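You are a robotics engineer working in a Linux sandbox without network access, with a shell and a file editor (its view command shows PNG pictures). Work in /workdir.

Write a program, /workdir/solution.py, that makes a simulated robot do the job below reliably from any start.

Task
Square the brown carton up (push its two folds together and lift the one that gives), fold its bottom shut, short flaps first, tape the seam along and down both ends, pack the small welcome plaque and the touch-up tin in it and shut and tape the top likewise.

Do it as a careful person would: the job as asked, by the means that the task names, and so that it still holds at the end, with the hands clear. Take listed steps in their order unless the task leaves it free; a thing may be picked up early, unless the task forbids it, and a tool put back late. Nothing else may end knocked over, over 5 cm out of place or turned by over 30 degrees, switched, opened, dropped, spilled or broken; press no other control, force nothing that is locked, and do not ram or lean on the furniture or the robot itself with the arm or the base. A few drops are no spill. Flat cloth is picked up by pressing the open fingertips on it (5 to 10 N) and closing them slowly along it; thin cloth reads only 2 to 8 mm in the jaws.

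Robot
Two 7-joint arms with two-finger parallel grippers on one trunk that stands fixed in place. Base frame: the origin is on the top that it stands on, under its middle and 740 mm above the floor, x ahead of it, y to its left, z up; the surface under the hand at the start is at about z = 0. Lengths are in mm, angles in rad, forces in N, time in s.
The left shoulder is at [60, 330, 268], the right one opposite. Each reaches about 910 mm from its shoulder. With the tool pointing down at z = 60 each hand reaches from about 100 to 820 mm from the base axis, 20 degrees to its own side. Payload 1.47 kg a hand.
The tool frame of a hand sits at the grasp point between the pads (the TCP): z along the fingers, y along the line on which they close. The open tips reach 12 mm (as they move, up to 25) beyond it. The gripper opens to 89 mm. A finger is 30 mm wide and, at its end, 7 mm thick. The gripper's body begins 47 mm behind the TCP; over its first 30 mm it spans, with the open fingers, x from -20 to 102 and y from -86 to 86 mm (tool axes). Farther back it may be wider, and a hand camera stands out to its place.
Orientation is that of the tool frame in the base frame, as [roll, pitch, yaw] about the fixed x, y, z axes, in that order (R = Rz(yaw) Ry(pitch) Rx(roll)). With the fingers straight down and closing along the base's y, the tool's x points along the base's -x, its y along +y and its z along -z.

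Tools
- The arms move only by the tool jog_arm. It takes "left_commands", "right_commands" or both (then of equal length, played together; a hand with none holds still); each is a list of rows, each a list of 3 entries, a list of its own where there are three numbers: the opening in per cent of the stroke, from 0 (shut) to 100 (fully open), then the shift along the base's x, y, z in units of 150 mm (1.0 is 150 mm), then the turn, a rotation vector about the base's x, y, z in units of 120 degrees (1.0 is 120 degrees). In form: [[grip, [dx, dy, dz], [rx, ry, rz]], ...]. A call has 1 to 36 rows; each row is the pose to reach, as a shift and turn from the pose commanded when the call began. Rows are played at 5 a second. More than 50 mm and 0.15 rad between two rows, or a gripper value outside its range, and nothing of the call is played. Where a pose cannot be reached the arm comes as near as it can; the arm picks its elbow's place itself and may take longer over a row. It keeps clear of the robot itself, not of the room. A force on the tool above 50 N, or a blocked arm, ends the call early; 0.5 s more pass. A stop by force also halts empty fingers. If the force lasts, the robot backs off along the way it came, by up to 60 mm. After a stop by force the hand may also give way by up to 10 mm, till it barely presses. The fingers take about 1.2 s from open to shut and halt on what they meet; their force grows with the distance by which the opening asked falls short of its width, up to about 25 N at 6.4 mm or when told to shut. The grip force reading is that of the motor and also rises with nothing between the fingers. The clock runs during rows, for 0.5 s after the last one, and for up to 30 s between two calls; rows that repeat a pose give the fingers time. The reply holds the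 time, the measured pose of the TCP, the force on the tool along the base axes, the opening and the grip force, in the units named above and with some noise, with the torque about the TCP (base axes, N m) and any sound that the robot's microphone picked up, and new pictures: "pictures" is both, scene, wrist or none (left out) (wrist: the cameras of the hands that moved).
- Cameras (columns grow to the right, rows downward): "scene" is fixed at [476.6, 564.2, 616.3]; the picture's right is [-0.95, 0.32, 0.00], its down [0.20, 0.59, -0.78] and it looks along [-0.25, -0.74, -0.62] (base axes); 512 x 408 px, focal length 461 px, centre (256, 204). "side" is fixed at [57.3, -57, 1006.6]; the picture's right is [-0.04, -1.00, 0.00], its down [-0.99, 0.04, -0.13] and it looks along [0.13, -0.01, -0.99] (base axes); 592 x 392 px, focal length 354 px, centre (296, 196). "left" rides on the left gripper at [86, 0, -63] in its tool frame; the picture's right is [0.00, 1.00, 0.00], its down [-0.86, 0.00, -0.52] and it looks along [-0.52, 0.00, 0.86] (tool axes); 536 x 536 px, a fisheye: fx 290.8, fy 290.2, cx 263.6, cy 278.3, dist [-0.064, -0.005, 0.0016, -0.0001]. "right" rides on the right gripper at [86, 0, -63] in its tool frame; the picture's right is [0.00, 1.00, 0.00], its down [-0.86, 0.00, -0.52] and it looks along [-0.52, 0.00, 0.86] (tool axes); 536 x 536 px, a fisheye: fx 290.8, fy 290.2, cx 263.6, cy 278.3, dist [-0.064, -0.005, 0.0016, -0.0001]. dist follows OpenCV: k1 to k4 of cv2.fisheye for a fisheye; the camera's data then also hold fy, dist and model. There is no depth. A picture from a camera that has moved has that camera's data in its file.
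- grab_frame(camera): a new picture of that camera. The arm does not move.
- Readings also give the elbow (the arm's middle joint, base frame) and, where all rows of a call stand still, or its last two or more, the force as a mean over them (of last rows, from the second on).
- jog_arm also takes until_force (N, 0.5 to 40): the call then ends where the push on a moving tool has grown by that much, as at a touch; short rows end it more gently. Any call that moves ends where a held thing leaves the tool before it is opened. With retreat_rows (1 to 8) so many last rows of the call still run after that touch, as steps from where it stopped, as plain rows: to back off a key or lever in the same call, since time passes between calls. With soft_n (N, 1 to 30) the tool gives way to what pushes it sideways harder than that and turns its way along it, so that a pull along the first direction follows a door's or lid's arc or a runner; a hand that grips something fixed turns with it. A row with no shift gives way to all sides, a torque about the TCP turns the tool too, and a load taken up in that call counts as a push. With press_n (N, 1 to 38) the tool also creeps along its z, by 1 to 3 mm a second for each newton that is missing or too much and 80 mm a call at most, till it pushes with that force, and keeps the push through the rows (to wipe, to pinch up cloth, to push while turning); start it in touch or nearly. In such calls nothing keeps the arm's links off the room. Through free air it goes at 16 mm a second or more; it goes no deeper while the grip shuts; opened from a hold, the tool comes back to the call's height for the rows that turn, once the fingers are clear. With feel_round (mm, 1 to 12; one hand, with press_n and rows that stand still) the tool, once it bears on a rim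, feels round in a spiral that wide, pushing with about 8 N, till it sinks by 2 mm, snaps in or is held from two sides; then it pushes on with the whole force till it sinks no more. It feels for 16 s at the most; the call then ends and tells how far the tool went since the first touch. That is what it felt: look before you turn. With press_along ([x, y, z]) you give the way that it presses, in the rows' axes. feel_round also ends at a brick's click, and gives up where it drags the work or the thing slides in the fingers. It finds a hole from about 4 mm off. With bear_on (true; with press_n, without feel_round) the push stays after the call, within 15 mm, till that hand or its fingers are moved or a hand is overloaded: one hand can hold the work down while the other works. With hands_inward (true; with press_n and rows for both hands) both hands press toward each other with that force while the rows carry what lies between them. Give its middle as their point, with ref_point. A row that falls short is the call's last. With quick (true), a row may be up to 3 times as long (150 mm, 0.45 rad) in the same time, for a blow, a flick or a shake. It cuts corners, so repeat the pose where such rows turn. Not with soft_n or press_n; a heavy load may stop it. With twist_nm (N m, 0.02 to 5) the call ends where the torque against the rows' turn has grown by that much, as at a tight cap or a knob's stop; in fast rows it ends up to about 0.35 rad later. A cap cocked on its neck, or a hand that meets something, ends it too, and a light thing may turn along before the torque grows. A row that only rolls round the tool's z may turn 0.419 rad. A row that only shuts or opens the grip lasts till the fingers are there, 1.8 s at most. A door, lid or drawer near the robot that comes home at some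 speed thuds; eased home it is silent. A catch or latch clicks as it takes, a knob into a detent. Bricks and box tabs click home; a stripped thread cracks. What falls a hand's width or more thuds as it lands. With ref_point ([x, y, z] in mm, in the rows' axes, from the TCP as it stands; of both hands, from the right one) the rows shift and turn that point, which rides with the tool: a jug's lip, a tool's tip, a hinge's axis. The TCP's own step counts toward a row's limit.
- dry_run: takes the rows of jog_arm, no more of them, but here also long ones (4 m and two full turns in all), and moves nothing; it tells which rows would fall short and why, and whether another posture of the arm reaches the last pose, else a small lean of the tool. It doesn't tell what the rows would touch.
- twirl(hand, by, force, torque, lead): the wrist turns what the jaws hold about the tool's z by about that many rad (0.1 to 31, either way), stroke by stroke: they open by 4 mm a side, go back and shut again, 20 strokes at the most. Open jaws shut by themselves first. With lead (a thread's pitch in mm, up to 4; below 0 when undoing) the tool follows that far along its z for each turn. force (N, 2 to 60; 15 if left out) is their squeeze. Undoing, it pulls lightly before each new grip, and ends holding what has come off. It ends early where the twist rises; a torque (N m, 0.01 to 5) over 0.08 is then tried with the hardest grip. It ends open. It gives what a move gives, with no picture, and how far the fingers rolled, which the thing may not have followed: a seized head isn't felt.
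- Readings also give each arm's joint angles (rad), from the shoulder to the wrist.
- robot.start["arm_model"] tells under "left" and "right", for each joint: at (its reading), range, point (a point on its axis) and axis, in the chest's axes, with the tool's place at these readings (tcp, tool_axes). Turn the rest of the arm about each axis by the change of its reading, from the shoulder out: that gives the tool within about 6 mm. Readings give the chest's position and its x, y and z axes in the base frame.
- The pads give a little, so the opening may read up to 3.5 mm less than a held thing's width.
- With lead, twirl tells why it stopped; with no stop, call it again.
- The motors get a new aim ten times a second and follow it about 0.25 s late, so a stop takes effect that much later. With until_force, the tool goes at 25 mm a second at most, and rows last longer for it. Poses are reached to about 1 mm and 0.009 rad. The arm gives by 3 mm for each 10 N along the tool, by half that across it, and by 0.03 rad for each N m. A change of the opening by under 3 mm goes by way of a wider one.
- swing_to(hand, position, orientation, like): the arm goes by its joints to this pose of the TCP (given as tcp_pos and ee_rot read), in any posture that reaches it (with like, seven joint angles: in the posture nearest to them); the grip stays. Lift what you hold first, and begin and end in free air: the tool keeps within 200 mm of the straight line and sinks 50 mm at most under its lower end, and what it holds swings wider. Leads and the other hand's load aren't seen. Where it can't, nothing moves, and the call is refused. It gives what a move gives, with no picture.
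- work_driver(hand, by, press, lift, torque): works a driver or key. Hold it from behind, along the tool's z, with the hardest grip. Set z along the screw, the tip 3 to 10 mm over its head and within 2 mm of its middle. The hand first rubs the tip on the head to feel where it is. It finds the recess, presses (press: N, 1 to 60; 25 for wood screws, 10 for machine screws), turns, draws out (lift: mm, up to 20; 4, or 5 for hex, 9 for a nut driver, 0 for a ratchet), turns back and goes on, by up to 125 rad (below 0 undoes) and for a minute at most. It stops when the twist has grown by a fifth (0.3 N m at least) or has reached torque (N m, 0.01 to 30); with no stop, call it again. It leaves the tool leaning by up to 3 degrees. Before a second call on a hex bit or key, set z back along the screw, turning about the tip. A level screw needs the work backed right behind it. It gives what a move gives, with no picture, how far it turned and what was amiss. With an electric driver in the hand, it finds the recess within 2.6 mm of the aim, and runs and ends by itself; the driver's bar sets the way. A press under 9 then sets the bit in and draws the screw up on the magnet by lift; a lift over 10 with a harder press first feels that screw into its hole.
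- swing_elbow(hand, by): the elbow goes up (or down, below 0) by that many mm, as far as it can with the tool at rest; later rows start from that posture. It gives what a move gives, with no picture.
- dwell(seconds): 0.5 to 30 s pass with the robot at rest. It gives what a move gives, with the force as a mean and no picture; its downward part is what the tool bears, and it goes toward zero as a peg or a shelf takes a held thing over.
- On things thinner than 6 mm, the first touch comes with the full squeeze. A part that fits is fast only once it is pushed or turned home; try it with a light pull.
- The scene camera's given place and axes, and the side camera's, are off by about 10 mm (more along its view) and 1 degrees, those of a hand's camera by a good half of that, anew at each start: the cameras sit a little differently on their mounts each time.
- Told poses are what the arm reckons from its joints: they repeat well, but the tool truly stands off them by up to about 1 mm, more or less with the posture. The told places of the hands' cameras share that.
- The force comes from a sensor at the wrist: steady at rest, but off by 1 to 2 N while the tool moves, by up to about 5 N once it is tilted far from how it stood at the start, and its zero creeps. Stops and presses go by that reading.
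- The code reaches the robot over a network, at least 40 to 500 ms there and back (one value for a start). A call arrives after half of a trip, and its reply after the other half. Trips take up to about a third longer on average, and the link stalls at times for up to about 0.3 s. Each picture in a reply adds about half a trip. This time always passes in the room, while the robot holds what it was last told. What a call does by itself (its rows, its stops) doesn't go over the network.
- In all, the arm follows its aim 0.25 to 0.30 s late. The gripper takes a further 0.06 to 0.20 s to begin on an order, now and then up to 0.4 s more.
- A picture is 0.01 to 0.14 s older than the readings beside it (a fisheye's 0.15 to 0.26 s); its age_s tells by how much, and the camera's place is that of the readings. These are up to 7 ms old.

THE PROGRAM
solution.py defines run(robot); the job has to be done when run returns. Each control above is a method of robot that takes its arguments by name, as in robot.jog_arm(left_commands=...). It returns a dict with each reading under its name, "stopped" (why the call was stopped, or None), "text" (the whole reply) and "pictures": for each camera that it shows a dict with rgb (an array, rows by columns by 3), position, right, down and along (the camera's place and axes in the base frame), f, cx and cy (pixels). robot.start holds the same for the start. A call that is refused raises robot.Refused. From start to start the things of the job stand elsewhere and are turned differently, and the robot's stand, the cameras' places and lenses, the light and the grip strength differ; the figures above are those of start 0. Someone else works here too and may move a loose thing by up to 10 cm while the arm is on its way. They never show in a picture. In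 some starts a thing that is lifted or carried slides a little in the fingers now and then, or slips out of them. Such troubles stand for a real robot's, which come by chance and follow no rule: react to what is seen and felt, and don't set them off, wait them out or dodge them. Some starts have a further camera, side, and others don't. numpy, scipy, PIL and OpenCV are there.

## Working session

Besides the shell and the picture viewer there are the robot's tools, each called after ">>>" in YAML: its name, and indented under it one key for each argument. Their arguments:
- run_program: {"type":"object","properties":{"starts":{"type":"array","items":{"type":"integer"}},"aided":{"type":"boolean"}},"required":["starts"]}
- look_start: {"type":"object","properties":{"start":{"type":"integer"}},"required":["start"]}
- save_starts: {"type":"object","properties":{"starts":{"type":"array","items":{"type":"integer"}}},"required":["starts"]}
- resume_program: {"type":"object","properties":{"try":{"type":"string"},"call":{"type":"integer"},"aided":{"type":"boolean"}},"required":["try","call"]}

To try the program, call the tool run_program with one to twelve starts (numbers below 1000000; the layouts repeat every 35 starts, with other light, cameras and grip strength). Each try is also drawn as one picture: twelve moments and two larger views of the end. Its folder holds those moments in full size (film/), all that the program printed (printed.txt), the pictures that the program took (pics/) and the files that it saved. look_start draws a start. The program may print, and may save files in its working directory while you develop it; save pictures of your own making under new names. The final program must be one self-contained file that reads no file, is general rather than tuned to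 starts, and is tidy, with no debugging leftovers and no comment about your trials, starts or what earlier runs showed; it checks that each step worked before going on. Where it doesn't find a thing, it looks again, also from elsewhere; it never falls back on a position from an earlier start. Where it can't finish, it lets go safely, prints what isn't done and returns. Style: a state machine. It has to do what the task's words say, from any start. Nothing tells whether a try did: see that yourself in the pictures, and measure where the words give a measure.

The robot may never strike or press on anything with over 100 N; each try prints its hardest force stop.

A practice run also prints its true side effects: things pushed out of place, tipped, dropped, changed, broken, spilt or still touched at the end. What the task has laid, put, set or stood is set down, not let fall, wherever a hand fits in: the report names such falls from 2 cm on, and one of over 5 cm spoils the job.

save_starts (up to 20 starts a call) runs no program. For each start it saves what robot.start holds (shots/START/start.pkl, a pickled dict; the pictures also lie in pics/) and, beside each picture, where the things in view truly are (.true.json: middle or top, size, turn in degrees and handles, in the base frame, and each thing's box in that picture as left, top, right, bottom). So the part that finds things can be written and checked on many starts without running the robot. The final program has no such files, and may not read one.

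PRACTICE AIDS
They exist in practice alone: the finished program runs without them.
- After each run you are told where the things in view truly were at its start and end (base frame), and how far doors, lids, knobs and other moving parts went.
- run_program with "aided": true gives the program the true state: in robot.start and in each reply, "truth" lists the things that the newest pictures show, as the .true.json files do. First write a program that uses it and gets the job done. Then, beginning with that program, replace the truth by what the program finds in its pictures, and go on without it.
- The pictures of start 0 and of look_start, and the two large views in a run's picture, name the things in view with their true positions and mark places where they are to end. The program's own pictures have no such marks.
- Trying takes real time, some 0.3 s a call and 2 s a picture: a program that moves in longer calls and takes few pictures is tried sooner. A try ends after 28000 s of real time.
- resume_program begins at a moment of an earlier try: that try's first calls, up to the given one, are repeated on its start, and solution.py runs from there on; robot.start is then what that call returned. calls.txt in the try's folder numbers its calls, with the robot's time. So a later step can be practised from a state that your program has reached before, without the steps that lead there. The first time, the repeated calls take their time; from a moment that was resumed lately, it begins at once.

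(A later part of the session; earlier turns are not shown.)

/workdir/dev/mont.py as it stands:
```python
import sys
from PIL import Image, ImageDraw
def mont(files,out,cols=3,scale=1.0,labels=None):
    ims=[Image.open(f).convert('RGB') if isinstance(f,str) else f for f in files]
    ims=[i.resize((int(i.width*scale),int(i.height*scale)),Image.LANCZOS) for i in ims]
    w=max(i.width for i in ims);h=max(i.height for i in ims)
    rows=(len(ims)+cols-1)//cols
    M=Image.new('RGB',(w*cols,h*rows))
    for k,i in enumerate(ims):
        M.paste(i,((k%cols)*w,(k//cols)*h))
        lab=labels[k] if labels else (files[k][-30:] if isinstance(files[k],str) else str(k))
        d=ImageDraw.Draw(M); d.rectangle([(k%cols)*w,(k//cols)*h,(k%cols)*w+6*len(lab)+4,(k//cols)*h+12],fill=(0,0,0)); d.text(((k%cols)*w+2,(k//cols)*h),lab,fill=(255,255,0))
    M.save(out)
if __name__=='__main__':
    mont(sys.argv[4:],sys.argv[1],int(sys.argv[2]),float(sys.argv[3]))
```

```bash
cd /workdir && ls -la . src dev && wc -l src/* dev/*.py && cat src/10_geometry.py src/30_rig.py
```

```text
.:
total 68
drwxr-xr-x  9 agent agent  4096 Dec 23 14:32 .
drwxr-xr-x 22 root  root   4096 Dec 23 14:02 ..
drwxr-xr-x  2 agent agent  4096 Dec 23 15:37 __pycache__
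drwxr-xr-x  2 agent agent  4096 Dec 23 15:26 dev
drwxr-xr-x  2 agent agent  4096 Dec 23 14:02 pics
drwxr-xr-x 25 agent agent  4096 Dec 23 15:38 runs
drwxr-xr-x 37 agent agent  4096 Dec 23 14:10 shots
-rw-r--r--  1 agent agent 32041 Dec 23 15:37 solution.py
drwxr-xr-x  2 agent agent  4096 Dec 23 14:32 src
drwxr-xr-x  3 agent agent  4096 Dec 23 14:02 start0

dev:
total 180
drwxr-xr-x 2 agent agent  4096 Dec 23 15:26 .
drwxr-xr-x 9 agent agent  4096 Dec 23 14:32 ..
-rwxr-xr-x 1 agent agent   114 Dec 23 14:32 b.sh
-rw-r--r-- 1 agent agent  2145 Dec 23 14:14 cam.py
-rw-r--r-- 1 agent agent  4383 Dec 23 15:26 dbg.py
-rw-r--r-- 1 agent agent  1001 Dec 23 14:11 e1.py
-rw-r--r-- 1 agent agent   742 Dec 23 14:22 e2.py
-rw-r--r-- 1 agent agent   600 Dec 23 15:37 e3.py
-rw-r--r-- 1 agent agent   502 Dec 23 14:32 e4.py
-rw-r--r-- 1 agent agent  1058 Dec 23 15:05 e5.py
-rw-r--r-- 1 agent agent  1485 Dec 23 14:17 kin.py
-rw-r--r-- 1 agent agent  1395 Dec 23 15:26 l.py
-rwxr-xr-x 1 agent agent   112 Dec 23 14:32 l.sh
-rw-r--r-- 1 agent agent  3842 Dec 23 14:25 lib0.py
-rw-r--r-- 1 agent agent   854 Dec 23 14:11 mont.py
-rw-r--r-- 1 agent agent   562 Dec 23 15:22 off.py
-rw-r--r-- 1 agent agent   356 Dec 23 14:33 room.py
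-rw-r--r-- 1 agent agent  7744 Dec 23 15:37 steps.py
-rw-r--r-- 1 agent agent   672 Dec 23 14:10 summ.py
-rw-r--r-- 1 agent agent 92662 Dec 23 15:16 truth.pkl
-rw-r--r-- 1 agent agent   728 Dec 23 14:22 v.py

src:
total 36
drwxr-xr-x 2 agent agent 4096 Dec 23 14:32 .
drwxr-xr-x 9 agent agent 4096 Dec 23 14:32 ..
-rw-r--r-- 1 agent agent 2782 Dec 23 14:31 10_geometry.py
-rw-r--r-- 1 agent agent 9621 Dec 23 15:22 20_arms.py
-rw-r--r-- 1 agent agent 5990 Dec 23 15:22 30_rig.py
-rw-r--r-- 1 agent agent  565 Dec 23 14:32 40_view.py
  106 src/10_geometry.py
  200 src/20_arms.py
  121 src/30_rig.py
   14 src/40_view.py
   37 dev/cam.py
   71 dev/dbg.py
   21 dev/e1.py
   13 dev/e2.py
    8 dev/e3.py
   10 dev/e4.py
   18 dev/e5.py
   30 dev/kin.py
   28 dev/l.py
   70 dev/lib0.py
   15 dev/mont.py
    8 dev/off.py
    5 dev/room.py
  114 dev/steps.py
   11 dev/summ.py
   12 dev/v.py
  912 total
import cv2
import numpy as np
from scipy import ndimage, optimize
from scipy.spatial.transform import Rotation

X, Y, Z = np.eye(3)
HANDS = ("left", "right")
SIDE = {"left": 1, "right": -1}
OTHER = {"left": "right", "right": "left"}


class Trouble(Exception):
    """A step did not work."""


# ---------------------------------------------------------------- geometry

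def vec(*values):
    return np.array(values, float)


def norm(v):
    return np.linalg.norm(v, axis=-1)


def unit(v):
    v = np.asarray(v, float)
    return v / norm(v)[..., None]


def sind(degrees):
    return np.sin(np.radians(degrees))


def cosd(degrees):
    return np.cos(np.radians(degrees))


def wrap(degrees, period=360):
    return (degrees + period / 2) % period - period / 2


def turn(axis, degrees):
    return Rotation.from_rotvec(unit(axis) * np.radians(degrees)).as_matrix()


def rotvec(matrix):
    return Rotation.from_matrix(matrix).as_rotvec()


def axes(z, x):
    """The orientation with this z whose x lies as near to the given x as it can."""
    z = unit(z)
    x = unit(np.asarray(x, float) - z * np.dot(x, z))
    return np.column_stack([x, np.cross(z, x), z])


class Pose:
    """A rigid placement; `a @ b` chains placements, `a.at(points)` maps points."""

    def __init__(self, p=(0, 0, 0), R=np.eye(3)):
        self.p, self.R = np.array(p, float), np.array(R, float)

    @staticmethod
    def flat(x, y, yaw=0.0, z=0.0):
        return Pose((x, y, z), turn(Z, yaw))

    @property
    def yaw(self):
        return np.degrees(np.arctan2(self.R[1, 0], self.R[0, 0]))

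    def __matmul__(self, other):
        return Pose(self.at(other.p), self.R @ other.R)

    def at(self, points):
        return np.asarray(points, float) @ self.R.T + self.p

    def inverse(self):
        return Pose(-self.R.T @ self.p, self.R.T)

    def shifted(self, by):
        return Pose(self.p + by, self.R)

    def turned(self, R, about):
        return Pose(about + R @ (self.p - about), R @ self.R)

    def gap(self, other):
        return norm(other.p - self.p), norm(rotvec(other.R @ self.R.T))

    def toward(self, other, share):
        part = Rotation.from_rotvec(share * rotvec(other.R @ self.R.T)).as_matrix()
        return Pose(self.p + share * (other.p - self.p), part @ self.R)


def line(start, end, step=35.0, step_turn=0.13):
    """Poses after `start` up to `end`, no farther apart than the steps."""
    way, angle = start.gap(end)
    count = int(max(1, np.ceil(way / step), np.ceil(angle / step_turn)))
    return [start.toward(end, k / count) for k in range(1, count + 1)]


def placed(R, local, where):
    """The pose of orientation R that brings its own point `local` to `where`."""
    return Pose(np.asarray(where, float) - R @ np.asarray(local, float), R)


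# ---------------------------------------------------------------- moving the robot

class Rig:
    """The robot's controls in terms of poses, with what has to be kept clear of."""

    def __init__(self, robot):
        self.robot, self.reply = robot, robot.start
        self.aim = {hand: self.pose(hand) for hand in HANDS}
        self.grip = {hand: min(100.0, self.width(hand) / 0.888) for hand in HANDS}
        self.load = {hand: np.zeros((0, 4)) for hand in HANDS}
        self.blocks = {}

    def pose(self, hand):
        R = Rotation.from_euler("xyz", self.reply[hand + "_ee_rot"]).as_matrix()
        return Pose(self.reply[hand + "_tcp_pos"], R)

    def joints(self, hand):
        return vec(*self.reply[hand + "_joint angles"])

    def width(self, hand):
        return self.reply[hand + "_gripper_width"]

    def force(self, hand):
        return vec(*self.reply.get(hand + "_mean force", self.reply[hand + "_force"]))

    def picture(self, camera):
        return View(self.robot.grab_frame(camera=camera)["pictures"][camera])

    def tool_balls(self, hand):
        jaws = JAW_BALLS * vec(1, 0.3 + 0.007 * self.grip[hand], 1, 1)
        return np.vstack([jaws, self.load[hand]])

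    def space(self, hand, ignore=(), alone=False):
        other = OTHER[hand]
        centres, radii, _ = arm_balls(other, self.joints(other), self.tool_balls(other))
        blocks = [block for name, some in self.blocks.items() if name not in ignore for block in some]
        return Space(hand, self.tool_balls(hand), None if alone else (centres, radii), blocks)

    def play(self, paths, grips=None, **options):
        """Plays lists of poses, one a hand; tells whether they ran to their end."""
        self.grip.update(grips or {})
        lead = max(len(line(self.aim[hand], path[0], 45, 0.145)) for hand, path in paths.items())
        paths = {hand: [self.aim[hand].toward(path[0], k / lead) for k in range(1, lead)] + path
                 for hand, path in paths.items()}
        count = max(len(path) for path in paths.values())
        for first in range(0, count, 36):
            rows = {}
            for hand, path in paths.items():
                part = [path[min(k, len(path) - 1)] for k in range(first, min(first + 36, count))]
                start = self.aim[hand]
                rows[hand + "_commands"] = [
                    [float(self.grip[hand]), ((pose.p - start.p) / 150).tolist(),
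                     (rotvec(pose.R @ start.R.T) / np.radians(120)).tolist()] for pose in part]
                self.aim[hand] = part[-1]
            self.reply = self.robot.jog_arm(**rows, **options)
            astray = [hand for hand in paths if self.reply["stopped"]
                      or np.any(np.array(self.aim[hand].gap(self.pose(hand))) > (14, 0.09))]
            for hand in astray:
                self.aim[hand] = self.pose(hand)
            if astray:
                return False
        return True

    def move(self, hand, *poses, step=35.0, grip=None, **options):
        """One hand goes straight from pose to pose."""
        path = [self.aim[hand]]
        for pose in poses:
            path += line(path[-1], pose, step)
        return self.play({hand: path[1:]}, None if grip is None else {hand: grip}, **options)

    def move_both(self, poses, step=35.0, grips=None, **options):
        count = max(len(line(self.aim[hand], pose, step)) for hand, pose in poses.items())
        return self.play({hand: [self.aim[hand].toward(pose, k / count) for k in range(1, count + 1)]
                          for hand, pose in poses.items()}, grips, **options)

    def shift(self, hand, by, **options):
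        return self.move(hand, self.aim[hand].shifted(by), **options)

    def set_grip(self, hand, opening):
        self.play({hand: [self.aim[hand]]}, {hand: opening})

    def rest(self, seconds=0.5):
        self.reply = self.robot.dwell(seconds=seconds)

    def swing(self, hand, q, halvings=2):
        """Goes straight in the joints to posture q, in parts that keep the tool near its chord."""
        start = self.joints(hand)
        tips = link_frames(hand, np.linspace(start, q, 12))[0][:, 6]
        tame = (norm(tips - np.linspace(tips[0], tips[-1], 12)).max() < 120
                and tips[:, 2].min() > tips[[0, -1], 2].min() - 30)
        if tame:
            pose = tool_pose(hand, q)
            try:
                self.reply = self.robot.swing_to(
                    hand=hand, position=pose.p.tolist(), like=q.tolist(),
                    orientation=Rotation.from_matrix(pose.R).as_euler("xyz").tolist())
            except self.robot.Refused:
                if not halvings:
                    return False
                halvings -= 1
            else:
                self.aim[hand] = self.pose(hand) if self.reply["stopped"] else pose
                return not self.reply["stopped"]
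        return self.swing(hand, (start + q) / 2, halvings) and self.swing(hand, q, halvings)

    def travel(self, hand, *courses, ignore=(), alone=False):
        """Goes by a free way to the first pose of one of the courses, in a posture that suits
        its later poses. Earlier courses are preferred. Gives the number of the one taken."""
        along, space, now = self.space(hand, ignore, alone), self.space(hand), self.joints(hand)
        choices = []
        for number, course in enumerate(courses):
            found = [(merit - 0.04 * number, number, q) for merit, q in along.postures(course, now)]
            choices += [choice for choice in found if space.clearance(choice[2])[0] > -5][:3]
            if choices and max(choice[0] for choice in choices) > 3.7 - 0.06 * number:
                break
        for _, number, q in sorted(choices, key=lambda choice: -choice[0])[:6]:
            way = space.way(self.joints(hand), q)
            if way and all(self.swing(hand, stop) for stop in way):
                return number
        raise Trouble(f"the {hand} arm finds no way to {courses[0][0].p.round()}")
```

```bash
cd /workdir && cat dev/steps.py dev/e3.py dev/room.py dev/dbg.py dev/b.sh dev/off.py
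```

```text
L,Rr=HANDS
def tip_reach(width): return np.sqrt(55**2-(width/2-8.6)**2)-30.1
TIP=np.array([(x,y,24.2) for x in(-15,15) for y in(-6,6)])
def park(rig):
    for name,goal,z,yaws,offs in (('small welcome plaque',Pose.flat(560,255,0),26,(0,180),(0,35,-35,60,-60)),('touch-up tin',Pose.flat(410,275),32,range(0,360,45),(0,))):
        T=true_thing(rig,name); T.p[2]=0; rig.set_grip(L,82)
        G=[placed(turn(Z,y)@turn(Y,l)@axes(-Z,X),(0,0,22),(o,0,z-22+15*abs(sind(l)))) for o in offs for l in (0,20,-20) for y in yaws]
        g=G[rig.travel(L,*[[(T@g).shifted(80*Z),T@g] for g in G],ignore=['low'])]
        rig.move(L,T@g); rig.set_grip(L,0); rig.grip[L]=45; rig.shift(L,80*Z)
        O=[goal@Pose.flat(0,0,y)@g for y in yaws]
        o=O[rig.travel(L,*[[o.shifted(80*Z),o] for o in O],ignore=['low'])]
        rig.move(L,o,step=20); rig.set_grip(L,82); rig.shift(L,80*Z)
def drag(rig):
    DL=turn(Y,10)@axes([0,-sind(15),-cosd(15)],Y); DR=turn(Y,15)@axes([0,sind(15),-cosd(15)],-Y)
    def hands(C,z): return {L:C@placed(DL,(15,0,24.2),(35,100,z[0])),Rr:C@placed(DR,(15,0,24.2),(40,-100,z[1]))}
    G=Pose.flat(218,20,0); rig.move_both(rig.aim,grips={L:0,Rr:0})
    for k in range(3):
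        C=flat_carton(rig); w,a=C.gap(G)
        if w<10 and a<.05: break
        for h in HANDS: rig.travel(h,[hands(c,z)[h] for c,z in((C,(80,80)),(C,(0,0)),(G,(0,0)))],ignore=['low'],alone=True)
        rig.move_both(hands(C,(20,24))); rig.move_both(hands(C,(2,7)),step=5)
        n=int(max(w,a*200)/8)+1
        rig.play({h:[hands(C.toward(G,k/n),(2,7))[h] for k in range(1,n+1)] for h in HANDS})
        rig.move_both(hands(G,(80,80)))
def square(rig):
    C=flat_carton(rig); rig.move_both(rig.aim,grips={L:0,Rr:100})
    R=turn(X,20)@turn(Y,12)@axes(-Z,X)
    def left(t,z,y=120):
        P=placed(turn(Y,10)@axes([0,-sind(t),-cosd(t)],Y),(-15,0,24.2),(0,y,0))
        return C@P.shifted(Z*(z-P.at(TIP)[:,2].min()))
    EDGE=(13,44.4,12)
    def right(y,z): return C@placed(R,EDGE,(0,y,z))
    rig.travel(L,[left(4,80,132),left(4,1),left(37,1),left(37,60,260)],ignore=['low'],alone=True)
    rig.travel(Rr,[right(-305,80),right(-305,5),right(-240,125),right(-90,180),right(20,100)],ignore=['low'],alone=True)
    rig.move_both({L:left(4,8,132),Rr:right(-305,12)})
    rig.move_both({L:left(4,-2.5,132),Rr:right(-305,0)},step=3)
    zl=rig.pose(L).at(TIP)[:,2].min(); zr=rig.pose(Rr).at(EDGE)[2]-2.4; log('z',zl,zr)
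    rig.move_both({L:left(4,zl+.7,132),Rr:right(-305,zr+10.5)})
    y0=-289; rig.move_both({L:left(4,zl+.7),Rr:right(y0,zr+10.5)},step=4)
    def fold(t,lift=3):
        d=vec(0,-240-170*cosd(t),170*sind(t)); d*=1-np.interp(t,(2,2.5,12,20,30,45,90),(0,15,14,8,4,1,-3))/norm(d)
        d=turn(X,-min(lift,(t-2)/5))@d
        return right(y0+410+d[1],d[2]+zr+4.5)
    def over(t): return right(-122-170*cosd(t),170*sind(t)+np.interp(t,(100,140),(5,8)))
    for T in ((2.1,2.2,2.3,2.4,2.5,3,3.5,4,5,6),range(8,21,2),range(23,105,3)):
        rig.play({Rr:[fold(t,np.interp(t,(70,104),(2,-.5))) for t in T],L:[left(4+max(0,t-40)*.52,zl+.7) for t in T]})
    rig.move_both({Rr:over(107).shifted(-2*Z),L:left(37,1,124)},step=3)
    rig.move(L,left(37,3,135),left(37,60,290))
    rig.move(Rr,*[over(t) for t in np.linspace(107,137,11)],step=12)
    rig.move(Rr,*[over(t).shifted(Z*np.interp(t,(90,125),(3,0))) for t in np.linspace(137,80,14)],over(80).shifted((0,-30,60)))
def hold(hand,B,ph,al,gap=0,off=(0,0,0)):
    s=SIDE[hand]
    return B@placed(turn(Y,ph)@axes([0,-s*cosd(al),-sind(al)],Z),(0,0,23.2),vec(*off)+Y*s*(124+gap+15*abs(sind(al))))
def carry(rig,keys,step=20):
    paths={h:[] for h in HANDS}
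    for a,b in zip(keys,keys[1:]):
        n=max(len(line(hold(h,*a),hold(h,*b),step,.1)) for h in HANDS)
        for k in range(1,n+1):
            s=k/n
            for h in HANDS: paths[h].append(hold(h,a[0].toward(b[0],s),*[np.array(u)*(1-s)+np.array(v)*s for u,v in zip(a[1:],b[1:])]))
    return rig.play(paths)
def stand(rig):
    rig.picture('scene'); rig.move_both(rig.aim,grips={L:50,Rr:50}); B=true_box(rig.reply)
    rig.blocks['box']=[Block((-137,-124,-89),(137,124,89),B)]
    K=[(B,225,-15,25),(B,225,-15,-3),(Pose.flat(232,10,0,175),225,-15,-3),(Pose.flat(235,0,0,180),270,-15,-3),(Pose.flat(245,0,0,170),315,-15,-3),(Pose.flat(245,0,0,137),315,-15,-3),(Pose.flat(245,0,0,137),315,-15,25)]
    for h in HANDS: rig.travel(h,[hold(h,*k) for k in K],ignore=['box','low'],alone=True)
    carry(rig,K[:2],5); carry(rig,K[1:3]); carry(rig,K[2:5]); rig.picture('scene'); carry(rig,K[4:6],8); carry(rig,K[5:],5)
    rig.picture('scene')
def begin(robot):
    rig=Rig(Spy(robot)); rig.blocks=room(); rig.blocks['low']=[Block((-100,-900,-10),(900,900,50))]; return rig
def on_flap(B,R,hinge,out,phi,r=58,shift=(0,0,0)):
    d=Z*cosd(phi)-out*sind(phi); m=out*cosd(phi)+Z*sind(phi)
    off=2-((TIP-(0,0,24.2))@R.T@m).min()
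    return B@placed(R,(0,0,24.2),hinge+r*d+off*m+shift)
def lean(h,t): s=SIDE[h]; return axes([0,-s*sind(t),-cosd(t)],s*Y)
def shorts(rig,B,deep=130,wait=3):
    P=lambda h,phi:on_flap(B,lean(h,15),vec(0,122*SIDE[h],46.5),SIDE[h]*Y,phi)
    rig.blocks['box']=[Block((-89,-124,-140),(89,124,137),B)]
    rig.move_both(rig.aim,grips={L:0,Rr:0})
    for h in HANDS: rig.travel(h,[P(h,-25).shifted(50*Z),P(h,-25),P(h,60),P(h,deep)],ignore=['box'],alone=True)
    rig.move_both({h:P(h,-25) for h in HANDS})
    rig.play({h:[P(h,a) for a in np.arange(-15,deep+1,5)] for h in HANDS}); rig.rest(wait); rig.picture('scene')
    rig.play({h:[P(h,a) for a in np.arange(deep,49,-10)] for h in HANDS})
    rig.move_both({h:P(h,50).shifted(80*Z) for h in HANDS}); rig.rest(3)
OPEN=np.array([(x,y,12) for x in(-15,15) for y in(-51,51)])
def on_long(B,R,tips,side,phi,r,y=0):
    out=side*X; d=Z*cosd(phi)-out*sind(phi); m=out*cosd(phi)+Z*sind(phi); c=tips.mean(0)
    return B@placed(R,c,vec(87*side,y,50.5)+r*d+(2-((tips-c)@R.T@m).min())*m)
def longs(rig,B):
    RH=axes(-Z,-X); H=lambda x,z:B@placed(RH,(0,0,12),(x,0,z))
    RF=turn(Y,28)@axes(-Z,-Y); F=lambda phi,y=0,r=52:on_long(B,RF,TIP,1,phi,r,y)
    N=lambda phi:on_long(B,RH,OPEN,-1,phi,np.interp(phi,(0,60),(42,48)))
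    rig.blocks['box']=[Block((-89,-124,-140),(89,124,137),B)]
    rig.travel(Rr,[F(-15,-170).shifted(60*Z),F(-15,-170),F(-15),F(90),F(90,-70,45)],ignore=['box'],alone=True)
    rig.set_grip(L,100); rig.travel(L,[H(-45,170),H(-45,40),H(-45,170),N(-20).shifted(70*Z),N(-20),N(90)],ignore=['box'],alone=True)
    rig.move(L,H(-45,85)); rig.move(L,H(-45,44),step=8); rig.picture('scene')
    rig.move(Rr,F(-15,-170),F(-15))
    if not rig.move(Rr,*[F(a) for a in range(-10,61,5)],until_force=15): raise Trouble('jam')
    rig.move(Rr,F(70),F(80),F(88)); rig.move(Rr,F(88,-70,45)); rig.shift(Rr,-4*Z,step=2)
    rig.move(L,H(-45,170),N(-20).shifted(70*Z),N(-20))
    if not rig.move(L,*[N(a) for a in range(-10,61,5)],until_force=15): raise Trouble('jam')
    rig.move(L,N(70),N(80),N(85),N(90)); rig.picture('scene')
    rig.move(L,N(60),N(40),N(40).shifted(60*Z),N(40).shifted((40,120,60))); rig.move(Rr,F(60,-70,45),F(40,-70,45),F(40,-200,45).shifted(70*Z)); rig.picture('scene')
GRIP=Pose((30,0,2),axes([sind(45),0,-cosd(45)],[1,0,1]))
GUN=np.array([(-45,0,0,18),(-10,0,0,18),(55,0,0,18),(112,27,0,44),(146,27,0,44),(129,44,0,44),(129,10,0,44),(195,-15,0,32),(232,-28,0,30)],float)
ROLLER=vec(235,-32,0)
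def take_gun(rig):
    G=true_thing(rig,'red tape gun'); rig.set_grip(Rr,60); T=G@GRIP
    rig.travel(Rr,[T.shifted(90*Z),T]); rig.move(Rr,T,step=20); rig.set_grip(Rr,0); rig.shift(Rr,120*Z,step=15)
    armed(rig); log('gun',G.p,G.yaw)
def armed(rig): rig.grip[Rr]=0; rig.load[Rr]=np.column_stack([GRIP.inverse().at(GUN[:,:3]),GUN[:,3]])
def gun(B,y,z,g,x=0):
    u=Y*cosd(g)-Z*sind(g)
    return B@placed(axes(X,u),ROLLER,(x,y,z))@GRIP
def run(robot):
    rig=begin(robot); del rig.blocks['low']; B=true_box(rig.reply); rig.blocks['room'][0]=Block((480,-900,395),(900,-10,620))
    longs(rig,B); B=true_box(rig.reply)
    take_gun(rig)
    H=lambda z,y=100:B@placed(axes([0,-sind(30),-cosd(30)],-Y),(-15,0,12),(0,y,z))
    rig.travel(L,[H(140),H(50)],ignore=['box']); rig.move(L,H(100)); rig.move(L,H(49),step=6)
    rig.travel(Rr,[gun(B,20,180,70),gun(B,20,65,70),gun(B,-136,65,45),gun(B,-136,-30,45),gun(B,-136,-30,70)],ignore=['box'])
    rig.move(Rr,gun(B,20,75,70)); rig.picture('right'); rig.picture('scene'); rig.picture('left')
def room(side=1):
    lean=Pose((345,0,0),turn(Y,29.5))
    F=Pose() if side>0 else Pose.flat(295,0,180)
    return {'room':[Block((455,-900,375),(900,10,620),F),Block((465,-900,920),(900,150,1200),F),Block((700,-900,0),(900,900,1200),F),Block((-900,-900,0),(900,-700 if side>0 else -760,1200),F)],
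     'leaflet':[Block((0,-480,0),(200,170,305),F@lean)]}

# ---- development only
import time as _time, pickle, warnings; warnings.simplefilter('ignore')
np.set_printoptions(precision=2,suppress=True,linewidth=200)
_LOG=open('log.txt','w')
def log(*a):
    print(*a,file=_LOG,flush=True)
def thing(r,name):
    for t in r.get('truth',[]):
        if t['name']==name: return t
def ang(r):
    o={}
    for t in r.get('truth',[]):
        if 'now' in t: o[''.join(w[0] for w in t['name'].split()[2:]).replace('bf','B').replace('tf','T')]=t['now']
    w=[o.pop(k) if k!='bw' else 180-o.pop(k) for k in ('lw','rw','bw') if k in o]
    try:
        K,_=true_K(r); e=Rotation.from_matrix(K.R).as_euler('YXZ'.lower(),degrees=True); ks=f" K{[round(v) for v in K.p]} p{e[0]:.0f} r{e[1]:.0f} y{e[2]:.0f}"
    except Exception: ks=''
    return (f'W={w[0]:.0f} ' if w else '')+' '.join(f'{k}={v:.0f}' for k,v in sorted(o.items(),key=lambda kv:kv[0][1:]+kv[0]) if abs(v)>2.5)+ks
class Spy:
    def __init__(s,robot): s._r=robot; s.start=robot.start; s.Refused=robot.Refused; s.n=0; s.last=robot.start
    def __getattr__(s,name):
        def f(**kw):
            s.n+=1
            try: r=getattr(s._r,name)(**kw)
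            except s.Refused as e:
                log(s.n,name,'REFUSED',e,'##',kw.get('hand'),kw.get('like')); s.n-=1; raise
            s.last=r
            if 'clock' not in r or 'left_tcp_pos' not in r: log(s.n,name,kw.get('camera',''),'' if name=='grab_frame' else r['text'][:200]); return r
            hs=[h for h in HANDS if h+'_commands' in kw or kw.get('hand')==h] or HANDS
            ex=[l for l in r['text'].split('\n') if not l.startswith(('left_','right_','chest','clock','stops so','truth')) and 'joints allow' not in l and 'picture' not in l]
            ex=' !! '+' | '.join(ex).replace('out of reach, approached as far as the arm can','OOR').replace(' (1 is at the shoulder)','').replace('the force on the tool changed by as much as was asked; the commanded pose now lies on the row\'s line, as far along as the tool got','touch') if ex else ''
            log(s.n,name[:5],r['clock'],*[f"{h[0].upper()}{[round(v) for v in r[h+'_tcp_pos']]} F{[round(v,1) for v in r.get(h+'_mean force',r[h+'_force'])]} w{r[h+'_gripper_width']:.0f}".replace(', ',',') for h in hs],ang(r).replace(', ',','),ex,'##',*[r[h+'_joint angles'] for h in hs],*[r[h+'_wrist_torque'] for h in hs])
            return r
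        return f
def flat_carton(rig):
    c=thing(rig.reply,'brown carton')
    if c: return Pose.flat(*c['centre'][:2],c['yaw']+90)
    c=thing(rig.reply,'brown carton inside'); return Pose.flat(*c['top'][:2],c['yaw']+90)@Pose((45,0,0))
def dump(rig):
    for t in rig.reply.get('truth',[]):
        if 'carton' in t['name'] and 'leaflet' not in t['name']: log('   ##',{k:v for k,v in t.items() if k not in('box','moves','shut_open')})
def true_K(r):
    """carton frame (x bottom->top, y to left wall, z front->back) at the middle of the tube, and wall angle"""
    th=90
    for n,f in (('left wall',lambda a:a),('right wall',lambda a:a),('back wall',lambda a:180-a)):
        t=thing(r,'brown carton '+n)
        if t: th=f(t['now'])
    e=vec(0,-cosd(th),sind(th)); n=vec(0,sind(th),cosd(th))
    W={'front':(-85*e-2*Z,-Y,50.5),'back':(85*e+2*Z,Y,50.5),'left':(120*Y+2*n,-e,46.5),'right':(-120*Y-2*n,e,46.5)}
    P=[];D=[]
    for k,(c,ax,h) in W.items():
        t=thing(r,'brown carton'+('' if k=='front' else f' {k} wall'))
        if t:
            P.append((c,t['centre']))
            if 'axis' in t: D.append((-X,t['axis']))
        for end,s in (('top',1),('bottom',-1)):
            t=thing(r,f'brown carton {k} {end} flap')
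            if t: P.append((c+s*h*X,t['pivot'])); D.append((s*ax,t['axis']))
    a,b=np.array([p[0] for p in P]),np.array([p[1] for p in P])
    A=np.vstack([a-a.mean(0)]+[60*np.array(d[0]) for d in D]); Bv=np.vstack([b-b.mean(0)]+[60*np.array(d[1]) for d in D])
    R=Rotation.align_vectors(Bv,A)[0].as_matrix()
    return Pose(b.mean(0)-R@a.mean(0),R),th
def true_box(r):
    K,th=true_K(r); y=K.R[:,1]*np.sign(K.R[1,1])
    return Pose.flat(K.p[0],K.p[1],np.degrees(np.arctan2(-y[0],y[1])),K.p[2])
def true_thing(rig,name):
    for cam in (None,'side','scene','left','right'):
        if cam: rig.robot.grab_frame(camera=cam); rig.rest()
        t=thing(rig.reply,name)
        if t: return Pose.flat(*(t['handles'][0] if 'handles' in t else t['centre'])[:2],t['yaw'],t['centre'][2])
#!/bin/bash
cd /workdir; cat src/[1-8]*.py dev/dbg.py "$@" > solution.py; python3 -m py_compile solution.py; date
import glob,time,sys
for f in sorted(glob.glob('/workdir/src/[1-8]*.py')): exec(open(f).read())
exec(open('/workdir/dev/room.py').read())
np.set_printoptions(precision=2,suppress=True,linewidth=200)
HOME=vec(0.5,-0.5,0,2.2,0,1.4,-1)
def check(tag,hand,poses,extra=JAW_BALLS,other=None,side=1,now=HOME):
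    sp=Space(hand,extra,other,sum(room(side).values(),[])); sp.report=None
    t=time.time(); S=sp.postures(poses,now); print(tag,hand,len(S),sp.report and [tuple(float(x) for x in r) for r in sp.report],S[0][1] if S else '',round(time.time()-t,1)); return S
```

```bash
cd /workdir && cat src/20_arms.py src/40_view.py dev/cam.py dev/l.py dev/v.py
```

```text
# ---------------------------------------------------------------- the arms' shape and reach

LOW = vec(-3.054, -2.024, -3.054, -0.052, -3.054, -1.658, -3.054)
HIGH = vec(3.054, 2.059, 3.054, 3.159, 3.054, 3.106, 3.054)
LINKS = ((0, 0, 268), (-90, 0, 0), (90, 0, 293), (90, 52.5, 0),
         (90, 77.5, 342.5), (90, 0, 0), (-90, 76, 247))      # twist, length, offset
# Balls that cover an arm: link, centre in that link's frame, radius.
BALLS = np.array([
    (0, 0, 0, -45, 58), (0, 0, 45, -10, 58), (1, 0, -20, 85, 55), (1, 0, -85, 65, 58),
    (1, 0, -150, 15, 56), (2, 5, 0, -85, 52), (2, 40, 0, -20, 58), (2, 52, -45, 0, 52),
    (3, 10, -10, 75, 52), (3, 50, -60, 55, 55), (3, 77, -115, 10, 52),
    (4, 0, 0, -175, 48), (4, 0, 15, -120, 48), (4, 0, 55, -70, 42), (4, 0, 65, 0, 48),
    (5, 0, 0, 0, 48), (5, 40, 0, 0, 52), (6, 0, 0, -250, 44), (6, 0, 0, -205, 44),
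    (6, 0, 0, -160, 46), (6, 0, 22, -115, 40), (6, 0, -22, -115, 40), (6, 0, 26, -70, 34),
    (6, 0, -26, -70, 34), (6, -42, 0, -98, 27), (6, 52, 0, -103, 16), (6, 88, 0, -78, 22),
    (6, 0, 0, -20, 22), (6, 0, 0, 8, 17)], float)
JAW_BALLS = np.array([(0, 66, -62, 22), (0, -66, -62, 22), (0, 50, -25, 18), (0, -50, -25, 18),
                      (0, 48, -3, 15), (0, -48, -3, 15)], float)
CAMERA = Pose((86, 0, -63), turn(Y, -31.1))     # z: its view; x: up in its picture


def joint_signs(hand):
    """The left arm is the mirror image of the right one."""
    return vec(-SIDE[hand], 1, -SIDE[hand], -1, -SIDE[hand], 1, -SIDE[hand])


def link_frames(hand, q):
    """Origins (n, 7, 3) and axes (n, 7, 3, 3) of the links; the last is the tool."""
    angles = np.atleast_2d(q) * joint_signs(hand) + vec(0, 0, 0, np.pi, 0, 0, 0)
    count = len(angles)
    origins, frames = np.empty((count, 7, 3)), np.empty((count, 7, 3, 3))
    p = np.tile(vec(60, 330 * SIDE[hand], 0), (count, 1))
    x, y, z = (np.tile(axis, (count, 1)) for axis in (X, Y, Z))
    cosines, sines = np.cos(angles), np.sin(angles)
    for k, (twist, length, offset) in enumerate(LINKS):
        if twist:
            y, z = (z, -y) if twist > 0 else (-z, y)
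        p = p + length * x + offset * z
        c, s = cosines[:, k, None], sines[:, k, None]
        x, y = c * x + s * y, c * y - s * x
        origins[:, k] = p
        frames[:, k, :, 0], frames[:, k, :, 1], frames[:, k, :, 2] = x, y, z
    return origins, frames


def tool_pose(hand, q):
    origins, frames = link_frames(hand, q)
    return Pose(origins[0, 6], frames[0, 6])


def reach(hand, pose, q, rounds=6, ease=0.0):
    """Moves each posture in q to the tool pose; gives them and which got there."""
    q = np.atleast_2d(q).astype(float)
    for k in range(rounds + 1):
        origins, frames = link_frames(hand, q)
        error = np.hstack([(pose.p - origins[:, 6]) / 300,
                           rotvec(pose.R @ frames[:, 6].transpose(0, 2, 1))])
        there = norm(error) < 2e-3
        if k == rounds or (there.all() and not ease):
            return q, there
        spin = frames[..., 2] * joint_signs(hand)[:, None]
        slope = np.concatenate([np.cross(spin, origins[:, 6:] - origins) / 300, spin], 2)
        jacobian = slope.transpose(0, 2, 1)
        inverse = slope @ np.linalg.inv(jacobian @ slope + 1e-3 * np.eye(6))
        step = inverse @ error[..., None]
        if ease and k < rounds - 5:
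            strain = ((2 * q - HIGH - LOW) / (HIGH - LOW)) ** 5
            step -= ease * (np.eye(7) - inverse @ jacobian) @ strain[..., None]
        step = step[..., 0]
        step *= np.minimum(1, 0.5 / (np.abs(step).max(1, keepdims=True) + 1e-9))
        q = np.clip(q + step, LOW, HIGH)


def joint_room(q):
    return np.minimum(q - LOW, HIGH - q).min(-1)


def arm_balls(hand, q, extra):
    """Centres (n, m, 3), radii and links of an arm's balls with `extra` ones on its tool."""
    balls = np.vstack([BALLS, np.column_stack([np.full(len(extra), 6), extra])])
    links = balls[:, 0].astype(int)
    if hand == "left":
        balls[np.isin(links, (0, 2, 4)), 2] *= -1
        balls[np.isin(links, (1, 3, 5)), 3] *= -1
    origins, frames = link_frames(hand, q)
    centres = origins[:, links] + np.einsum("nmij,mj->nmi", frames[:, links], balls[:, 1:4])
    return centres, balls[:, 4], links


class Block:
    """A box to keep clear of, between two corners in the frame `pose`."""

    def __init__(self, corner, opposite, pose=Pose()):
        corner, opposite = vec(*corner), vec(*opposite)
        self.to_local = (pose @ Pose((corner + opposite) / 2)).inverse()
        self.half = np.abs(opposite - corner) / 2

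    def distance(self, points):
        over = np.abs(self.to_local.at(points)) - self.half
        return norm(np.maximum(over, 0)) + np.minimum(over.max(-1), 0)


MAST = [Block((-110, -32, 0), (65, 32, 118)), Block((-130, -70, 720), (45, 70, 900))]


def post_distance(points, x, y, height, radius):
    above = np.maximum(points[..., 2] - height, 0)
    return np.sqrt((points[..., 0] - x) ** 2 + (points[..., 1] - y) ** 2 + above ** 2) - radius


def ball_gaps(centres, radii, other_centres, other_radii):
    apart = norm(centres[:, :, None] - other_centres[:, None])
    return (apart - radii[:, None] - other_radii).min((1, 2))


class Space:
    """The free space of one arm: what it carries, the other arm and the room."""

    def __init__(self, hand, extra, other, blocks):
        self.hand, self.extra, self.other, self.blocks = hand, extra, other, blocks

    def clearance(self, q):
        centres, radii, links = arm_balls(self.hand, q, self.extra)
        side = SIDE[self.hand]
        gaps = [post_distance(centres, 0, 0, 1200, 28), post_distance(centres, 0, 0, 30, 52),
                post_distance(centres, 60, -330 * side, 200, 58)]
        gaps += [block.distance(centres) for block in MAST + self.blocks]
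        least = (np.min(gaps, 0) - radii)[:, links > 0].min(1)
        far = links >= 4
        own_foot = post_distance(centres[:, far], 60, 330 * side, 200, 58) - np.maximum(radii[far], 35)
        least = np.minimum(least, own_foot.min(1))
        bulky = radii > 21
        least = np.minimum(least, (centres[:, bulky, 2] - radii[bulky]).min(1) + 20)
        wrist = np.arange(len(links)) >= 13
        for outer, inner in ((wrist, links <= 1), (links == 6, (links == 2) | (links == 3))):
            least = np.minimum(least, 15 + ball_gaps(centres[:, outer], radii[outer],
                                                     centres[:, inner], radii[inner]))
        if self.other is not None:
            least = np.minimum(least, ball_gaps(centres[:, links > 1], radii[links > 1], *self.other))
        return least

    def postures(self, poses, now, seeds=40):
        """(merit, posture) at the first pose from which the arm follows them all, best first."""
        random = np.random.default_rng(0)
        q = np.vstack([now, now + random.normal(0, 0.5, (seeds // 4, 7)),
                       random.uniform(LOW, HIGH, (seeds, 7)) * 0.8])
        q, there = reach(self.hand, poses[0], np.clip(q, LOW, HIGH), rounds=35, ease=0.15)
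        first = q = q[there]
        if not len(q):
            return []
        room, clear, haste = joint_room(q), self.clearance(q), np.zeros(len(q))
        for start, end in zip(poses, poses[1:]):
            for pose in line(start, end, 25, 0.12):
                moved, there = reach(self.hand, pose, q)
                haste = np.maximum(haste, np.abs(moved - q).max(1))
                q = moved
                room = np.where(there, np.minimum(room, joint_room(q)), -1)
                clear = np.minimum(clear, self.clearance(q))
        merit = (4 * np.minimum(room, 0.45) + np.minimum(clear, 45) / 20 - 3 * np.maximum(haste - 0.2, 0)
                 - 0.2 * norm(first - now))
        usable = (room > 0.06) & (clear > 0) & (haste < 0.7)
        self.report = [(round(room[k], 2), round(clear[k]), round(haste[k], 2)) for k in np.argsort(-merit)[:2]]
        return [(merit[k], first[k]) for k in np.argsort(-merit) if usable[k]]

    def way(self, start, end):
        """Postures that lead from start to end by straight, free stretches; or None."""
        needs = np.minimum(self.clearance(np.array([start, end])) - 2, 22)

        def free(a, b):
            q = np.linspace(a, b, int(np.abs(b - a).max() / 0.05) + 2)
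            need = np.minimum(22, np.minimum(needs[0] + 40 * norm(q - start), needs[1] + 40 * norm(q - end)))
            return (self.clearance(q) >= need).all()

        if free(start, end):
            return [end]
        random = np.random.default_rng(1)
        trees = [[start]], [[end]]
        for attempt in range(700):
            spread = 0.3 + attempt / 250
            aim = start + random.random() * (end - start) + random.normal(0, spread, 7)
            aim = np.clip(aim, LOW + 0.15, HIGH - 0.15)
            if self.clearance(aim)[0] < 25:
                continue
            joined = []
            for tree in trees:
                nearest = sorted(tree, key=lambda path: norm(path[-1] - aim) + 0.3 * len(path))[:2]
                path = next((path for path in nearest if free(path[-1], aim)), None)
                if path is not None:
                    tree.append(path + [aim])
                    joined.append(path)
            if len(joined) == 2:
                path, short = joined[0][1:] + [aim] + joined[1][::-1], [start]
                while path:
                    k = next(k for k in range(len(path) - 1, -1, -1) if k == 0 or free(short[-1], path[k]))
                    short.append(path[k])
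                    path = path[k + 1:]
                return short[1:]
        return None


# ---------------------------------------------------------------- pictures

class View:
    """A picture with its camera."""

    def __init__(self, picture):
        self.rgb = np.asarray(picture["rgb"], np.uint8)
        self.eye = vec(*picture["position"])
        self.axes = np.array([picture["right"], picture["down"], picture["along"]], float)
        self.centre = vec(picture["cx"], picture["cy"])
        self.focal = vec(picture["f"], picture.get("fy", picture["f"]))
        self.bend = picture["dist"] if picture.get("model") == "fisheye" else None


import numpy as np, json, cv2
from PIL import Image
A=np.array
def load(f):
    f=f.replace('.png','')
    c=json.load(open(f+'.json')); c['rgb']=A(Image.open(f+'.png').convert('RGB')); return c
def proj(c,P):
    P=np.asarray(P,float); d=P-A(c['position']); x=d@A(c['right']); y=d@A(c['down']); z=d@A(c['along'])
    if c.get('model')=='fisheye':
        r=np.hypot(x,y)+1e-9; t=np.arctan2(r,z); k=c['dist']; td=t*(1+k[0]*t**2+k[1]*t**4+k[2]*t**6+k[3]*t**8)
        return np.stack([c['cx']+c['f']*td*x/r,c['cy']+c['fy']*td*y/r],-1)
    return np.stack([c['cx']+c['f']*x/z,c['cy']+c.get('fy',c['f'])*y/z],-1)
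def ray(c,uv):
    x=(uv[0]-c['cx'])/c['f']; y=(uv[1]-c['cy'])/c.get('fy',c['f'])
    if c.get('model')=='fisheye':
        td=np.hypot(x,y); t=td; k=c['dist']
        for _ in range(20): t=td/(1+k[0]*t**2+k[1]*t**4+k[2]*t**6+k[3]*t**8)
        v=A([np.sin(t)*x/td,np.sin(t)*y/td,np.cos(t)])
    else: v=A([x,y,1.]); v/=np.linalg.norm(v)
    return A(c['position']),v[0]*A(c['right'])+v[1]*A(c['down'])+v[2]*A(c['along'])
def tri(obs):
    M=np.zeros((3,3));b=np.zeros(3)
    for c,uv in obs:
        o,d=ray(c,uv); Q=np.eye(3)-np.outer(d,d); M+=Q;b+=Q@o
    p=np.linalg.solve(M,b); return p,[np.linalg.norm(proj(c,p)-uv) for c,uv in obs]
def ortho(c,o,ex,ey,xr,yr,s=3,grid=20):
    xs=np.arange(xr[0],xr[1],1/s); ys=np.arange(yr[1],yr[0],-1/s)
    X,Y=np.meshgrid(xs,ys); P=A(o,float)+X[...,None]*A(ex)+Y[...,None]*A(ey)
    uv=proj(c,P).astype(np.float32); im=cv2.remap(c['rgb'],uv[...,0],uv[...,1],cv2.INTER_CUBIC)
    if grid:
        ov=im.copy()
        for x in range(int(np.ceil(xr[0]/grid))*grid,int(xr[1]),grid):
            u=int((x-xr[0])*s); cv2.line(ov,(u,0),(u,im.shape[0]),(0,255,255),1); cv2.putText(im,str(x),(u+1,22),0,0.35,(255,255,0)); cv2.putText(ov,str(x),(u+1,22),0,0.35,(255,255,0))
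        for y in range(int(np.ceil(yr[0]/grid))*grid,int(yr[1]),grid):
            v=int((yr[1]-y)*s); cv2.line(ov,(0,v),(im.shape[1],v),(0,255,255),1); cv2.putText(im,str(y),(1,v-1),0,0.35,(255,255,0)); cv2.putText(ov,str(y),(1,v-1),0,0.35,(255,255,0))
        im=cv2.addWeighted(im,.8,ov,.2,0)
    return Image.fromarray(im)
import sys,glob,re,os,time
# l.py [run] [first] [last]
a=sys.argv[1:]; run=sorted(glob.glob('/workdir/runs/'+(a[0] if a and a[0]!='-' else '')+'*'))[-1]
if not a:
    if os.path.exists('/tmp/last') and open('/tmp/last').read()==run: print('no new run'); sys.exit()
    open('/tmp/last','w').write(run)
lines=open(run+'/log.txt').read().split('\n')
total=len(open(run+'/calls.txt').readlines()) if os.path.exists(run+'/calls.txt') else 0
ns=[int(l.split()[0]) for l in lines if re.match(r'\d+ ',l) and 'REFUSED' not in l]; off=total-max(ns+[0])
print(time.strftime('%H:%M'),run.split('/')[-1],'calls',total)
lo,hi=(int(a[1]) if len(a)>1 else 0),(int(a[2]) if len(a)>2 else 10**6)
if lo<0: lo+=total
prev=None; n=off; sw=0
for l in lines:
    l=re.sub(r' *##.*','',l)
    if not l: continue
    m=re.match(r'(\d+) (.*)',l)
    if m: n=int(m[1])+off; l=f'{n} {m[2]}'
    if not lo<=n<=hi: continue
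    l=l.replace('jog_a ','').replace('-0 ','0 ').replace(' p0','').replace(' r0','').replace('grab_frame','pic')
    l=re.sub(r' F\[([^\]]*)\]',lambda m:m[0] if max(abs(float(v)) for v in m[1].split(','))>1.5 else '',l)
    k=re.search(r'W=.*? y-?\d+',l); same=False
    if k:
        kk=k[0].replace('y-0','y0')
        if kk==prev: l=l.replace(k[0],''); same=True
        prev=kk
    if ' swing ' in l and (same or not k) and '!!' not in l: continue
    print(re.sub(' +',' ',l).replace(' w0',''))
import sys,glob; sys.path.insert(0,'/workdir/dev')
from mont import mont; from cam import *
# v.py run pattern cols scale [first last]
run=sorted(glob.glob(f'/workdir/runs/{sys.argv[1]}*'))[-1] if sys.argv[1]!='-' else sorted(glob.glob('/workdir/runs/*'))[-1]
fs=sorted(f for p in sys.argv[2].split(',') for f in glob.glob(f'{run}/pics/*{p}*.png') if '/000_' not in f)
if len(sys.argv)>5: fs=fs[int(sys.argv[5]):int(sys.argv[6]) if len(sys.argv)>6 else None]
ims=[]
for f in fs:
    c=load(f); im=Image.fromarray((255*(c['rgb']/255)**.8).astype(np.uint8))
    if c['down'][2]>0.1: im=im.rotate(180)
    ims.append(im)
mont(ims,'/tmp/a.png',int(sys.argv[3]),float(sys.argv[4]),[f.split('/')[-1] for f in fs]); print(run,len(fs))
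```

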